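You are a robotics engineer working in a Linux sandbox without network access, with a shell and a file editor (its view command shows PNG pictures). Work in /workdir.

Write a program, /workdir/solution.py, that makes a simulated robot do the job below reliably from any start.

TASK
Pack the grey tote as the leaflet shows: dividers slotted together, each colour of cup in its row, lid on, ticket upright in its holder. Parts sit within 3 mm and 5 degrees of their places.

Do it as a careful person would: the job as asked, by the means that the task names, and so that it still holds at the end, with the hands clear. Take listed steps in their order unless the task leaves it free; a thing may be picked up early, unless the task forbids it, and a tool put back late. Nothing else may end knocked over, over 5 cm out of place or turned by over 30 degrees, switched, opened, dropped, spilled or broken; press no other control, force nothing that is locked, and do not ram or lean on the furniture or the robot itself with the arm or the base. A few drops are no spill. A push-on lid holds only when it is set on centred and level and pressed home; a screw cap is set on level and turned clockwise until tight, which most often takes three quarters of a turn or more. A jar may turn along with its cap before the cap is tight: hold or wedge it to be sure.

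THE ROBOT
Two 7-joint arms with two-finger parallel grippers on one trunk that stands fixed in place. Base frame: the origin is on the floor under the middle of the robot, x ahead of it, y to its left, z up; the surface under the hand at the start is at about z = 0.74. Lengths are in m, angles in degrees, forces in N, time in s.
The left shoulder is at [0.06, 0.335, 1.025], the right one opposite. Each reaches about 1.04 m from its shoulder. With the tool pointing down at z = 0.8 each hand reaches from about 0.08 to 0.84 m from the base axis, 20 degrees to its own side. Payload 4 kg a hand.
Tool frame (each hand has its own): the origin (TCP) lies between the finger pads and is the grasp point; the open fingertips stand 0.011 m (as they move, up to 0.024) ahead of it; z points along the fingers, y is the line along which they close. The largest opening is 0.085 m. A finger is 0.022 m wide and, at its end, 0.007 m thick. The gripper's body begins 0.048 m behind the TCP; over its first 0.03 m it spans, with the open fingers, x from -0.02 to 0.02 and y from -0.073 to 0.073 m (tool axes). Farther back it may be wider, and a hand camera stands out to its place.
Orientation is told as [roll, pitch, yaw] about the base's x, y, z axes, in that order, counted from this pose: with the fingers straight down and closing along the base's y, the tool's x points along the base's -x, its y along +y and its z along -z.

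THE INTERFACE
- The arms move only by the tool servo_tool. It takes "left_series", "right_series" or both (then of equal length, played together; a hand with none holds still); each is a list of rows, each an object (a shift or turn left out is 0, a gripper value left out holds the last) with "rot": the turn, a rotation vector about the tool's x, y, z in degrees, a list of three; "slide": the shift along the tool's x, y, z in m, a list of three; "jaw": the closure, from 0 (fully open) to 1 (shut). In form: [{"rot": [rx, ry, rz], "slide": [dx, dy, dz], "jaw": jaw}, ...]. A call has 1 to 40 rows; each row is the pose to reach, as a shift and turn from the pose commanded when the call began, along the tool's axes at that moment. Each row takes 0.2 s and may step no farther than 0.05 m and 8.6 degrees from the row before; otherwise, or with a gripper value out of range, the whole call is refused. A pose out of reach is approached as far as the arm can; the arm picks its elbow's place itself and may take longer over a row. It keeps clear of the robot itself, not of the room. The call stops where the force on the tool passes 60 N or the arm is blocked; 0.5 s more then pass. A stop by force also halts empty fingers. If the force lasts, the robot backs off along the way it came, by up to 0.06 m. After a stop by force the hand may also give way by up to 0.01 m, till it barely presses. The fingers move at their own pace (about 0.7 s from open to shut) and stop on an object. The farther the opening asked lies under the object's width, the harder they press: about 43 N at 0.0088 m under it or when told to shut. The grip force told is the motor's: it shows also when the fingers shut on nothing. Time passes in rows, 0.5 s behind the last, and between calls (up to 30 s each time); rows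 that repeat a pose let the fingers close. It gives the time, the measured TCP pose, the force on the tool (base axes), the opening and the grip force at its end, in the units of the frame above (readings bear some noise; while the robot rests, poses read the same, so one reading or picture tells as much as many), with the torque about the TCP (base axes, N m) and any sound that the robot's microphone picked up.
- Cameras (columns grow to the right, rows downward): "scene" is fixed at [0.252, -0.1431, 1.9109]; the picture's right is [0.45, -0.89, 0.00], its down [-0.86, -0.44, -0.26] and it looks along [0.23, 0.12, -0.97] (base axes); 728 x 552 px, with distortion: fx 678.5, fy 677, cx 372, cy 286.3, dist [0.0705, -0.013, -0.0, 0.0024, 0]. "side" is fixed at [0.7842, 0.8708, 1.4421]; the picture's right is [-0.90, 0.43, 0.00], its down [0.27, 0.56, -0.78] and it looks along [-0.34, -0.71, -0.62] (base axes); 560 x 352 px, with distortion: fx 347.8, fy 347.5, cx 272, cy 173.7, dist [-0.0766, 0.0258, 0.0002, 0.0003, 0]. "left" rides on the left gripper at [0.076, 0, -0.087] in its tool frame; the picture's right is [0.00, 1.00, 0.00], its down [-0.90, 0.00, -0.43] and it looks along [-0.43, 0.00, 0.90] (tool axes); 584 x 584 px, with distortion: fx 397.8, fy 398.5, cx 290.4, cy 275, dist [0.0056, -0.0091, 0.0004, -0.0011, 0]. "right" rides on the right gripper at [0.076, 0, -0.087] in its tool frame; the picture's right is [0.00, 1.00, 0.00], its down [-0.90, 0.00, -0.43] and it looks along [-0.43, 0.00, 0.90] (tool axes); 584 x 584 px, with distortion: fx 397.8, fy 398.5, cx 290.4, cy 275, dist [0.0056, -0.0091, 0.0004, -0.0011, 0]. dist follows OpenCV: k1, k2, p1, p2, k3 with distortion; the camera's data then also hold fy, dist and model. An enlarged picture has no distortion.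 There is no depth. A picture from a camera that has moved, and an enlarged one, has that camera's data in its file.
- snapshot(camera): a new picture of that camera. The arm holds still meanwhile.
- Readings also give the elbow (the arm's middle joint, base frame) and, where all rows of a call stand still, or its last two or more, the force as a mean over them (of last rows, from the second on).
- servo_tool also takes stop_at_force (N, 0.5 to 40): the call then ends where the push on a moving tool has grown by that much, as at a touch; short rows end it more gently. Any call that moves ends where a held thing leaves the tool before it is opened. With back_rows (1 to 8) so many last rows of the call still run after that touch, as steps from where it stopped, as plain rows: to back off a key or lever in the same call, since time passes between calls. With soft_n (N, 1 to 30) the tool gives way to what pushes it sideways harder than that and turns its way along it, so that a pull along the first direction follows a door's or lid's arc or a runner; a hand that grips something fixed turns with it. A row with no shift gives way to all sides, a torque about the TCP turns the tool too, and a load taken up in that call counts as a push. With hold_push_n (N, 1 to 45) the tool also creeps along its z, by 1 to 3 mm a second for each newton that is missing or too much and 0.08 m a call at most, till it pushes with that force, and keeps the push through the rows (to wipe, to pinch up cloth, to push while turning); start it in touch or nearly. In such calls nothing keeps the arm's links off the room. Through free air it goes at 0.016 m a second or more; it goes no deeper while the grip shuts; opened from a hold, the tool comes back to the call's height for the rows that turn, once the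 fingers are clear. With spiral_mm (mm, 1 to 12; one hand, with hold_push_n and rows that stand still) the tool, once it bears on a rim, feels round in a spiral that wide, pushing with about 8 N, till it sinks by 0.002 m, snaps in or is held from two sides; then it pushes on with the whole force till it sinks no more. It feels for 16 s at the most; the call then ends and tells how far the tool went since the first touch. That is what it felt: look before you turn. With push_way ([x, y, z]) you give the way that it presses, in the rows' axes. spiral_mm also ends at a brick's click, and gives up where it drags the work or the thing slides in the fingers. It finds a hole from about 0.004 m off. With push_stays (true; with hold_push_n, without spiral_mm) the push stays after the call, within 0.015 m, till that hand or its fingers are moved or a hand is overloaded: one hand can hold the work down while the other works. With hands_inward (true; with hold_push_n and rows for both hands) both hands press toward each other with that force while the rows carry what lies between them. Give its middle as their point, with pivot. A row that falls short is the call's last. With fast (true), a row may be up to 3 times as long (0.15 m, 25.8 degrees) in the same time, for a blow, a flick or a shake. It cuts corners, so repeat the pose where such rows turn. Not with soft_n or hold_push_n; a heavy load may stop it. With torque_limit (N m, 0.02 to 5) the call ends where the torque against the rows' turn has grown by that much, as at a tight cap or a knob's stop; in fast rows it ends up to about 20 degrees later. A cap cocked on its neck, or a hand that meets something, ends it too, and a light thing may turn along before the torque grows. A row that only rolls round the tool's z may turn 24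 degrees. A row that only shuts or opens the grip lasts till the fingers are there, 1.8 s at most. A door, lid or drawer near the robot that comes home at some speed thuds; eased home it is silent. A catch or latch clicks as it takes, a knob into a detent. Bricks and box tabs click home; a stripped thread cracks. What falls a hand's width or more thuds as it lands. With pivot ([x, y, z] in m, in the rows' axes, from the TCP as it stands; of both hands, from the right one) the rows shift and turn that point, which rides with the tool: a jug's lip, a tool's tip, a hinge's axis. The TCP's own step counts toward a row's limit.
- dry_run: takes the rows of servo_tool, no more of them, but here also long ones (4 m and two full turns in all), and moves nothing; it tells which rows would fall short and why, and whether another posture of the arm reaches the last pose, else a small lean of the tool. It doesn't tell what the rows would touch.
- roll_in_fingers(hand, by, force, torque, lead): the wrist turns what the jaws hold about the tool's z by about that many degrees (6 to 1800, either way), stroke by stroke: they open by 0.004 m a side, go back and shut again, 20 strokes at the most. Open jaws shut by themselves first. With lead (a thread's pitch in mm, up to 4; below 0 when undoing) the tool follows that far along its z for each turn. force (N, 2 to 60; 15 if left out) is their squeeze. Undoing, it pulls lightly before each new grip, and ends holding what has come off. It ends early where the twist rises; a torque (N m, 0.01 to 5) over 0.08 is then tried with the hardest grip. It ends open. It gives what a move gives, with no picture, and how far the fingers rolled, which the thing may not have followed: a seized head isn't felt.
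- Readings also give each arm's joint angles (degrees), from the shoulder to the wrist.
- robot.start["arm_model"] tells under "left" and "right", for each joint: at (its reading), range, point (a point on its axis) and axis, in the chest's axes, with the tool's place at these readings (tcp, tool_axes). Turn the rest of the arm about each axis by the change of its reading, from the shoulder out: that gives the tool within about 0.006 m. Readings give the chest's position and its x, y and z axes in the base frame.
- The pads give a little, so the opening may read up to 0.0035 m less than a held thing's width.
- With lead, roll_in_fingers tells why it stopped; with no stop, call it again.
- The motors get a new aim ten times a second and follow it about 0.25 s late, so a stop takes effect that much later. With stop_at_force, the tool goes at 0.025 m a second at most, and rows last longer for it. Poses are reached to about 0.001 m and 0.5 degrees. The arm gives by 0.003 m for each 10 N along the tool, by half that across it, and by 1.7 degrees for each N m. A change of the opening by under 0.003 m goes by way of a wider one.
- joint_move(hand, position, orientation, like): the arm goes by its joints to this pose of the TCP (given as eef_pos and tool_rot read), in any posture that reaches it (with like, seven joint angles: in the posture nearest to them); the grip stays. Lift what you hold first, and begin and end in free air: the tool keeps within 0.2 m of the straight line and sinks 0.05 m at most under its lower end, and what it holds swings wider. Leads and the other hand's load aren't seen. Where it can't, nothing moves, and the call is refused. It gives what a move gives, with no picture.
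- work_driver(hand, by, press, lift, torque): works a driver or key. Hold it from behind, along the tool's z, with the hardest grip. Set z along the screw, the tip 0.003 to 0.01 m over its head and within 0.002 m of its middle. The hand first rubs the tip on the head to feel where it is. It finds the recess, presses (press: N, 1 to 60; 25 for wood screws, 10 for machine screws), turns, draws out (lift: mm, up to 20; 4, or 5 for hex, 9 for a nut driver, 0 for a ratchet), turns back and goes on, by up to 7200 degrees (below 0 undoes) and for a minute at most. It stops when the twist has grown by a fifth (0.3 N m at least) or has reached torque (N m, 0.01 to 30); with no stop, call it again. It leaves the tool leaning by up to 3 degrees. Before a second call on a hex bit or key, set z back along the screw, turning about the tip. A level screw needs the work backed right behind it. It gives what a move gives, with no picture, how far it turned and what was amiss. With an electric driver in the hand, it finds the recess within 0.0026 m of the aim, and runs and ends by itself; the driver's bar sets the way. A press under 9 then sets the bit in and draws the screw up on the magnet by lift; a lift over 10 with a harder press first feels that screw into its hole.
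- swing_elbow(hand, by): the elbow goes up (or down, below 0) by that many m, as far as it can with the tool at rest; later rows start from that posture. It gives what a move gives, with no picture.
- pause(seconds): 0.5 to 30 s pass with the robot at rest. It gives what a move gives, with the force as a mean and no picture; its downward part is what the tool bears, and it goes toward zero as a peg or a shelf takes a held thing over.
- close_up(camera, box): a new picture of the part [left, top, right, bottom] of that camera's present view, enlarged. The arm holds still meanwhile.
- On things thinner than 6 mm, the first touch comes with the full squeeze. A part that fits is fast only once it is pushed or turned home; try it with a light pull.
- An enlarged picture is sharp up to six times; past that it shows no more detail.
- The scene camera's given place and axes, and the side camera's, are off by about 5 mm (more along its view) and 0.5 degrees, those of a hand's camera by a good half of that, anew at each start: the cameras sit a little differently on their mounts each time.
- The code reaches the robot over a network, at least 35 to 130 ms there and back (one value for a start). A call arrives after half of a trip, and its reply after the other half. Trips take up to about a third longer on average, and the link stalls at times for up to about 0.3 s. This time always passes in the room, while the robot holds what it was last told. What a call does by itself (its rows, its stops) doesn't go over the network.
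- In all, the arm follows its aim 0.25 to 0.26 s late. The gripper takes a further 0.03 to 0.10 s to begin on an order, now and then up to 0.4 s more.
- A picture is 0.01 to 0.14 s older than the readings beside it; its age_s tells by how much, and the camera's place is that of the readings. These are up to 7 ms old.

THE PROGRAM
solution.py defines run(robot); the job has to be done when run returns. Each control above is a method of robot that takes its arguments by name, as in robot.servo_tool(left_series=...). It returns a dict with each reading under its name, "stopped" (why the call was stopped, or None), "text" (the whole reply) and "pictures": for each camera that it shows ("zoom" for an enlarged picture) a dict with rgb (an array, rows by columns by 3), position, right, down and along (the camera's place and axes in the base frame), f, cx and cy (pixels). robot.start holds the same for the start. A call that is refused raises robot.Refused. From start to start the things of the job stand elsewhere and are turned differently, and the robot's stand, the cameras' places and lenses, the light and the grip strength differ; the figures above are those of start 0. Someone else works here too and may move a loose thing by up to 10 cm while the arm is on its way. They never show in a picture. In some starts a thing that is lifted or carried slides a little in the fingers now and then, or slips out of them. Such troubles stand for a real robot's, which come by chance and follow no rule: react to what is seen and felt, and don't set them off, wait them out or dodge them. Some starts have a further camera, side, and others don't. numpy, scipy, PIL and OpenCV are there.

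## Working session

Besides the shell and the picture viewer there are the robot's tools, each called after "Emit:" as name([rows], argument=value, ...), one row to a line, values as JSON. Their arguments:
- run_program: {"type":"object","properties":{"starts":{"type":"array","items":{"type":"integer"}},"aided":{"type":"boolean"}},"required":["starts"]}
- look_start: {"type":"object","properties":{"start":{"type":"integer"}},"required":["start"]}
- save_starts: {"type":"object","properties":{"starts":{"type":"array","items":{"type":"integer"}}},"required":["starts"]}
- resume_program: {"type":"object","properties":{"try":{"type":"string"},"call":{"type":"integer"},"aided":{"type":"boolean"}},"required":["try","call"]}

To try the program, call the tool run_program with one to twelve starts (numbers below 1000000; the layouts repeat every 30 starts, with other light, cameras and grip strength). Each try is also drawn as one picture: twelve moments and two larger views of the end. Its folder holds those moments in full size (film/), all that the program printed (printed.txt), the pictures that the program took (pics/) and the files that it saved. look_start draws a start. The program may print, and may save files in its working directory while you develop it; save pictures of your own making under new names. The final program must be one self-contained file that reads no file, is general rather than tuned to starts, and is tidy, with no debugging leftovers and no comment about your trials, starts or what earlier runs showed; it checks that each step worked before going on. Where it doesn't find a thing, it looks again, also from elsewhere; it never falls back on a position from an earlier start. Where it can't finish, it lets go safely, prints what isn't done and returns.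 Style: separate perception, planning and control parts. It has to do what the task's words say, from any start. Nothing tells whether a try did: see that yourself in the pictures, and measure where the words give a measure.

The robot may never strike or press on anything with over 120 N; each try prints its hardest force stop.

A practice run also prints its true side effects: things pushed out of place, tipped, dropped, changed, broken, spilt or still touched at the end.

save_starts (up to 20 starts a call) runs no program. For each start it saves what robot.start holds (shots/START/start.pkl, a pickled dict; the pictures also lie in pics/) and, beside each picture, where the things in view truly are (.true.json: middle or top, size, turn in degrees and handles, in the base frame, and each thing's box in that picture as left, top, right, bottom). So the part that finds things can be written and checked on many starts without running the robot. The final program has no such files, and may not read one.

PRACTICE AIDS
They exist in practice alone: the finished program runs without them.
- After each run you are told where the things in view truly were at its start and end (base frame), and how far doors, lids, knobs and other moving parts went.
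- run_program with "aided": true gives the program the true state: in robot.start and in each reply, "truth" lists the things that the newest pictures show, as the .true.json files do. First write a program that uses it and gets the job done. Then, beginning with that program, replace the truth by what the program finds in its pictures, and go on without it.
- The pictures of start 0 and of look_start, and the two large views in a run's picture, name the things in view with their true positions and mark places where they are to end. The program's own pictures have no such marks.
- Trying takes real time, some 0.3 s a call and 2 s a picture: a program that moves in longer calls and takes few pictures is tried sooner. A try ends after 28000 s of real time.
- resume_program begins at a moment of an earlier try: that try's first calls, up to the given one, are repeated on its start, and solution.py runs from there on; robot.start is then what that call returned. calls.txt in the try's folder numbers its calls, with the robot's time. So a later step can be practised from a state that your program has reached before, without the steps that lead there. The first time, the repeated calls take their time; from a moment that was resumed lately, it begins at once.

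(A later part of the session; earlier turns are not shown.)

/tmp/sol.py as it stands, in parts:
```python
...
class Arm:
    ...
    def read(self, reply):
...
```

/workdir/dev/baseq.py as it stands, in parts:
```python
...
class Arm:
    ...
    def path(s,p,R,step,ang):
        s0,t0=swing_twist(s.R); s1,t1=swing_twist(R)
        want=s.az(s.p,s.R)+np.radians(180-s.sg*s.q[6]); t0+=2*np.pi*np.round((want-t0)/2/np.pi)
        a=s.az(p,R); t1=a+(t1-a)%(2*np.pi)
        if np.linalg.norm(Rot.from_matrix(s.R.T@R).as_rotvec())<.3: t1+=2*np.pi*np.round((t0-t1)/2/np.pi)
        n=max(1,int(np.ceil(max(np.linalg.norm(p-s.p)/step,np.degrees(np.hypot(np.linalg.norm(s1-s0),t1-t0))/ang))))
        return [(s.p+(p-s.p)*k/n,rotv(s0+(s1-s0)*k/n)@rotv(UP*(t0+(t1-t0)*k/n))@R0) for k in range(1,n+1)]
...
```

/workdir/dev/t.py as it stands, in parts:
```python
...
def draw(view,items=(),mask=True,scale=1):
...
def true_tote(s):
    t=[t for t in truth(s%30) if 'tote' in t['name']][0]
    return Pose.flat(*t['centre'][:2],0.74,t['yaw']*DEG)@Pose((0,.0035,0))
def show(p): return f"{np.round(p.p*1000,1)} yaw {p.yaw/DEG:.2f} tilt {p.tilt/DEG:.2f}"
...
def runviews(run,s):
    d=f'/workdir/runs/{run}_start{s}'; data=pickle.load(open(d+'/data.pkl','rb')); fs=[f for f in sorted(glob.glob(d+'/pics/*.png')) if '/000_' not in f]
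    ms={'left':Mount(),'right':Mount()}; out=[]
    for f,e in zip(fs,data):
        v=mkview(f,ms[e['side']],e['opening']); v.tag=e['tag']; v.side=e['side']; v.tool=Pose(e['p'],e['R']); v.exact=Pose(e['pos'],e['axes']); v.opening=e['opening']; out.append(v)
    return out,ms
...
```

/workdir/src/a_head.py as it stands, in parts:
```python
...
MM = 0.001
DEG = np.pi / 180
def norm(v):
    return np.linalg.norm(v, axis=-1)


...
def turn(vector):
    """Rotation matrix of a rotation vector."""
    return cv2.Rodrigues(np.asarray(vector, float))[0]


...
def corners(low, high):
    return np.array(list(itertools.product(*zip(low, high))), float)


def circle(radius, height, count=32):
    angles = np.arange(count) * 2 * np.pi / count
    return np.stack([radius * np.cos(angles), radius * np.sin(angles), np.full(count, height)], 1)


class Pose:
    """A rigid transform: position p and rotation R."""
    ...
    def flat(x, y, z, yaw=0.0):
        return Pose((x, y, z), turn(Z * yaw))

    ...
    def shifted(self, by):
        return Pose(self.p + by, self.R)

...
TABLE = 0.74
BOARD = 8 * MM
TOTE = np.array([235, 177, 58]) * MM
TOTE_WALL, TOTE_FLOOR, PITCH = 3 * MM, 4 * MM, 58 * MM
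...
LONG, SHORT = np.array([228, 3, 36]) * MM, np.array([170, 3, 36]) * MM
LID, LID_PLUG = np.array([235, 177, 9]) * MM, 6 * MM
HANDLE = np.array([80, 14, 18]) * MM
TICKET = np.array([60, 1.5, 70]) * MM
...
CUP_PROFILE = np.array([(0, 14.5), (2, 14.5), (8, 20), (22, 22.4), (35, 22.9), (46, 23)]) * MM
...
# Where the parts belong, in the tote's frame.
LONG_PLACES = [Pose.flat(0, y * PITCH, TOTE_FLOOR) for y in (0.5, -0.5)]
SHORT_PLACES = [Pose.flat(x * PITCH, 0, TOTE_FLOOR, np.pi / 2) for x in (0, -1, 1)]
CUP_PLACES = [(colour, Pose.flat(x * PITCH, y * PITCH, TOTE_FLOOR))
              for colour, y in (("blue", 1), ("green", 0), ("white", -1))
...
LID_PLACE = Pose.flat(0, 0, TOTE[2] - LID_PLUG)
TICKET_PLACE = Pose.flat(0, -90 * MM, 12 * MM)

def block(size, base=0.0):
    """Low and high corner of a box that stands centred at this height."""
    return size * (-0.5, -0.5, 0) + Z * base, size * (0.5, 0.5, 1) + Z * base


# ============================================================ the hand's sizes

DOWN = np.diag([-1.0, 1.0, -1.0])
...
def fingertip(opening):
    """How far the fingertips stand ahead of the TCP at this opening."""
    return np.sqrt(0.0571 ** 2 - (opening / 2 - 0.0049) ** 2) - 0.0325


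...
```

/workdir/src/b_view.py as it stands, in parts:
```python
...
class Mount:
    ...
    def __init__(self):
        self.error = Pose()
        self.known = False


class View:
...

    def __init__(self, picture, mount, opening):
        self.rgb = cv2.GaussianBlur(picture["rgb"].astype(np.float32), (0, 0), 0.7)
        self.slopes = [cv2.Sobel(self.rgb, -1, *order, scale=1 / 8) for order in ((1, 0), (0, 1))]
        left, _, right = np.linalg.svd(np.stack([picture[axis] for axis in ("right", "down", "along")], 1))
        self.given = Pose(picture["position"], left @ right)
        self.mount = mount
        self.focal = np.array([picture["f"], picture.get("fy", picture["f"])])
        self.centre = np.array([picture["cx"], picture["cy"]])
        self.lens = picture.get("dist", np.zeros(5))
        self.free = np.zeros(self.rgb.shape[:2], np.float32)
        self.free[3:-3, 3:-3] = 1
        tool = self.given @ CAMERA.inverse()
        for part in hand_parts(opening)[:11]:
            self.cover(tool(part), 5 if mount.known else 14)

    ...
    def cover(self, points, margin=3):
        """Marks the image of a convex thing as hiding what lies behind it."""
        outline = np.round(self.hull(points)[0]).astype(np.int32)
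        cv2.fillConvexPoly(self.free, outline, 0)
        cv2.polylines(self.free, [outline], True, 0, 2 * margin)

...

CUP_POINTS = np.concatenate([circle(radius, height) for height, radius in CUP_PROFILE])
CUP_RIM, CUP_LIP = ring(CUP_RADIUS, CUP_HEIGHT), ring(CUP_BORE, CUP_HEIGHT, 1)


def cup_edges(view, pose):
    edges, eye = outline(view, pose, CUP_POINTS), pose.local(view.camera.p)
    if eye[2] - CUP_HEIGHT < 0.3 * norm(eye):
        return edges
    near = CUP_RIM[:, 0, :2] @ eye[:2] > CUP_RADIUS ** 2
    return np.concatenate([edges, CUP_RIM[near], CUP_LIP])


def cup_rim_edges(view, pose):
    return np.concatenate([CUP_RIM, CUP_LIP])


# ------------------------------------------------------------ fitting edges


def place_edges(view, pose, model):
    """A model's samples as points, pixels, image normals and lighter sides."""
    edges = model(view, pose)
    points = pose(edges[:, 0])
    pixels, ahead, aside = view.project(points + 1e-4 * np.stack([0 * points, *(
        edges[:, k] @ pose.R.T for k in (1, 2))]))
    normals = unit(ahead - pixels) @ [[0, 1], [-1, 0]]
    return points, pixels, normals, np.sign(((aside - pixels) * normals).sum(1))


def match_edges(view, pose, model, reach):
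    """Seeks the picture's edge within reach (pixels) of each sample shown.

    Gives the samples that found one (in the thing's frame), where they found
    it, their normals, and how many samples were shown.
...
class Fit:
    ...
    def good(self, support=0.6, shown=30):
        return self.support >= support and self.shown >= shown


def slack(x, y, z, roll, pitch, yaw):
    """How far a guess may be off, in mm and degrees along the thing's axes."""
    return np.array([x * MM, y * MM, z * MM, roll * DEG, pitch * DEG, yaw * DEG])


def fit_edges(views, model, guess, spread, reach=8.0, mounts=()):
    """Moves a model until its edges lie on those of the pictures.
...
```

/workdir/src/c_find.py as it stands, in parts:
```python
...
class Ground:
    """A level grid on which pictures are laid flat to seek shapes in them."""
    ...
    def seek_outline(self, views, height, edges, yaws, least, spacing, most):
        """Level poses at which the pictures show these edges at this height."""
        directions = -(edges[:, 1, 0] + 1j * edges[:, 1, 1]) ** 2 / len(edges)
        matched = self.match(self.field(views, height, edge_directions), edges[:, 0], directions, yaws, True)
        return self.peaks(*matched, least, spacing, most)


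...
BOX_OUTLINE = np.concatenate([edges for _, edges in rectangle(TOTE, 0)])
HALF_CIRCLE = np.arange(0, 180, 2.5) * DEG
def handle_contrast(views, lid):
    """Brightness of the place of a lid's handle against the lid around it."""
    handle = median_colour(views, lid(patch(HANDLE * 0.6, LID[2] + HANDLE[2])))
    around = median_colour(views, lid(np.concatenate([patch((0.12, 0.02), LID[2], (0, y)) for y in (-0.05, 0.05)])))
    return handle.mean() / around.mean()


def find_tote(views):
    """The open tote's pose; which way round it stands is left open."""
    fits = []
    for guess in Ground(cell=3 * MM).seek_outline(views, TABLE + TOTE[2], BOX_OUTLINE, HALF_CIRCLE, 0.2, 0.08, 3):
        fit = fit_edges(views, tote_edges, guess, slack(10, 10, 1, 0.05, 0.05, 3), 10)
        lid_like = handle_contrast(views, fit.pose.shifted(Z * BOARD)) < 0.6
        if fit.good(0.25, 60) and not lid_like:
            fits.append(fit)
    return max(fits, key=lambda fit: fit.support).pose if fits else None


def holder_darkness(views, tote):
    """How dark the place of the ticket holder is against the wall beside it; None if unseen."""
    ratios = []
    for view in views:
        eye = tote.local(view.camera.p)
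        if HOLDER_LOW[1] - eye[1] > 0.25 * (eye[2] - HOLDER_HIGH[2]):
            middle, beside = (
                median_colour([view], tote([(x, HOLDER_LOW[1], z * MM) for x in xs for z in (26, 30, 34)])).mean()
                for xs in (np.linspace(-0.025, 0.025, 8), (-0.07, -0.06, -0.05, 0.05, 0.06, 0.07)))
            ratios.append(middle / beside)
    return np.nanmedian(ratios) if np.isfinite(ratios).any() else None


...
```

```bash
cd /workdir && python3 - <<'E'
p='src/a_head.py'; s=open(p).read()
s=s.replace('''# ============================================================ the hand's sizes
''','''CUP_POINTS = np.concatenate([circle(radius, height) for height, radius in CUP_PROFILE])
SOLIDS = {"long divider": [corners(*block(LONG))], "short divider": [corners(*block(SHORT))],
          "lid": [corners(*block(LID)), corners(*block(HANDLE, LID[2]))],
          "ticket": [corners(*block(TICKET))], "cup": [CUP_POINTS]}


@dataclass(eq=False)
class Part:
    """A thing to be packed; place is where it belongs in the tote, once it has been put there."""
    kind: str
    pose: Pose
    colour: str = ""
    place: Pose = None

    @property
    def name(self):
        return f"{self.colour} {self.kind}".strip()

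    @property
    def solids(self):
        return [self.pose(points) for points in SOLIDS[self.kind]]

    @property
    def middle(self):
        return self.pose(Z * SOLIDS[self.kind][0][:, 2].max() / 2)

    @property
    def upright(self):
        return self.pose.tilt < 15 * DEG


# ============================================================ the hand's sizes
''')
s=s.replace('''LONG_PLACES = [Pose.flat(0, y * PITCH, TOTE_FLOOR) for y in (0.5, -0.5)]
SHORT_PLACES = [Pose.flat(x * PITCH, 0, TOTE_FLOOR, np.pi / 2) for x in (0, -1, 1)]
''','''DIVIDER_PLACES = ([("long divider", Pose.flat(0, y * PITCH, TOTE_FLOOR)) for y in (0.5, -0.5)]
                  + [("short divider", Pose.flat(x * PITCH, 0, TOTE_FLOOR, np.pi / 2)) for x in (0, -1, 1)])
''')
s=s.replace("TICKET_PLACE = Pose.flat(0, -90 * MM, 12 * MM)","TICKET_PLACE = Pose((0, -90.4 * MM, 12 * MM), turn(X * -1.2 * DEG))")
open(p,'w').write(s)

p='src/b_view.py'; s=open(p).read()
s=s.replace("CUP_POINTS = np.concatenate([circle(radius, height) for height, radius in CUP_PROFILE])\n","")
s=s.replace('''    def __init__(self, picture, mount, opening):''','''    def __init__(self, picture, mount, opening, sunk=0.0):
        """sunk tells how far the fingertips are hidden inside what they hold."""''')
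s=s.replace('''            self.cover(tool(part), 5 if mount.known else 14)''','''            self.cover(tool(np.minimum(part, (1, 1, fingertip(opening) - sunk))), 5 if mount.known else 14)''')
open(p,'w').write(s)

p='src/c_find.py'; s=open(p).read()
i=s.index('def find_tote'); j=s.index('def holder_darkness')
s=s[:i]+'''def find_tote(views, ground, yaws=HALF_CIRCLE):
    """The open tote's pose; which way round it stands is left open."""
    fits = []
    for guess in ground.seek_outline(views, TABLE + TOTE[2], BOX_OUTLINE, yaws, 0.12, 0.05, 8):
        fit = fit_edges(views, tote_edges, guess, slack(10, 10, 1, 0.05, 0.05, 3), 10)
        if fit.good(0.25, 60) and not handle_contrast(views, fit.pose.shifted(Z * (TOTE[2] - LID[2]))) < 0.6:
            fits.append(fit)
    return max(fits, key=lambda fit: fit.support ** 2 * fit.shown).pose if fits else None


'''+s[j:]
open(p,'w').write(s)
E
cat > /tmp/t4.py <<'E'
import sys; sys.path.insert(0,'/workdir/dev')
from t import *
ims=[]
for s in (1,4,6,11,15,19):
    vs,ms=runviews('013',s); sv=[v for v in vs if v.tag=='survey']
    for g in Ground(cell=3*MM).seek_outline(sv, TABLE + TOTE[2], BOX_OUTLINE, HALF_CIRCLE, 0.12, 0.05, 6):
        f=fit_edges(sv, tote_edges, g, slack(10, 10, 1, 0.05, 0.05, 3), 10)
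        print(s,show(f.pose),round(f.support,2),f.shown,round(handle_contrast(sv,f.pose.shifted(Z*BOARD)),2),'TRUE' if norm(f.pose.p-true_tote(s).p)<.01 else '')
    v=[v for v in vs if v.tag=='cal'][7]; ims.append(draw(v,mask=False)[:330])
    v=[v for v in vs if v.tag=='cal'][10]; ims.append(draw(v,mask=False)[:330])
cv2.imwrite('v/a.png',cv2.resize(np.vstack([np.hstack(ims[i*4:i*4+4]) for i in range(3)]),None,fx=.8,fy=.8))
E
python3 /tmp/t4.py
```

```text
1 [588.  -10.6 739.8] yaw 24.77 tilt 0.01 0.57 383 1.07 TRUE
1 [742.9 388.2 740. ] yaw 114.42 tilt 0.00 0.34 315 0.67 
1 [643.8 355.6 740. ] yaw 93.23 tilt 0.00 0.12 362 1.0 
1 [326.6 361.1 740. ] yaw 89.73 tilt 0.00 0.29 182 0.85 
1 [586.2 353.1 738.2] yaw 90.36 tilt 0.01 0.4 386 1.13 
1 [ 573.1 -296.8  740. ] yaw -0.00 tilt 0.00 0.22 284 1.18 
4 [696.  -11.4 741.3] yaw 85.08 tilt 0.01 0.65 320 1.09 TRUE
4 [ 690.2 -380.6  740. ] yaw -0.05 tilt 0.00 0.41 265 0.97 
4 [735.1 -44.  740.5] yaw 175.07 tilt 0.00 0.3 326 1.01 
4 [642.8 316.3 740.1] yaw 86.54 tilt 0.00 0.24 356 1.11 
4 [514.  321.2 739.8] yaw 86.74 tilt 0.00 0.29 273 0.6 
4 [ 899.5 -377.5  740. ] yaw 88.42 tilt 0.00 0.22 163 1.02 
6 [684.3 -43.6 737.6] yaw 79.22 tilt 0.00 0.77 334 1.06 TRUE
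6 [783.7 292.2 740. ] yaw 52.08 tilt 0.00 0.2 268 0.36 
6 [ 686.6 -425.7  739.8] yaw 0.12 tilt 0.00 0.44 289 0.94 
6 [510.5 277.  739.9] yaw 88.69 tilt 0.00 0.38 261 1.05 
6 [ 949.2 -210.1  740. ] yaw 92.36 tilt 0.00 0.2 127 1.09 
6 [689.6 273.1 740. ] yaw 88.81 tilt 0.00 0.32 381 1.13 
11 [707.6 -45.7 739.7] yaw 1.84 tilt 0.01 0.68 357 1.06 TRUE
11 [767.9 334.  740. ] yaw 101.71 tilt 0.00 0.28 328 0.6 
11 [691.8 319.2 740. ] yaw 87.90 tilt 0.00 0.13 402 0.88 
11 [ 717.6 -390.   740. ] yaw 90.07 tilt 0.00 0.41 247 1.06 
11 [730.6 360.3 740. ] yaw 9.13 tilt 0.00 0.17 331 1.0 
11 [619.3 323.3 740.1] yaw 85.65 tilt 0.00 0.24 362 0.81 
15 [532.1 -20.1 741.2] yaw 93.28 tilt 0.02 0.85 472 1.02 TRUE
15 [ 527.7 -384.8  740. ] yaw 0.21 tilt 0.00 0.47 281 0.61 
15 [653.1 367.8 740. ] yaw 126.64 tilt 0.00 0.26 345 0.49 
15 [ 326.7 -331.4  740. ] yaw 90.00 tilt 0.00 0.41 130 0.58 
15 [538.2 323.5 740. ] yaw 90.09 tilt 0.00 0.34 346 1.36 
15 [528.7  38.6 740.7] yaw 93.32 tilt 0.01 0.51 428 1.11 
19 [657.6  90.7 743.1] yaw 88.83 tilt 0.00 0.58 343 1.02 TRUE
19 [764.2 406.1 737.2] yaw 93.62 tilt 0.00 0.64 222 0.67 
19 [731.  449.3 740.3] yaw 3.49 tilt 0.00 0.37 273 1.02 
19 [ 728.8 -292.1  740. ] yaw -0.12 tilt 0.00 0.35 209 0.89 
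19 [663.7 416.5 739.2] yaw 93.57 tilt 0.00 0.34 331 0.64 
19 [982.8 193.  740. ] yaw 93.17 tilt 0.00 0.52 46 1.1 
```

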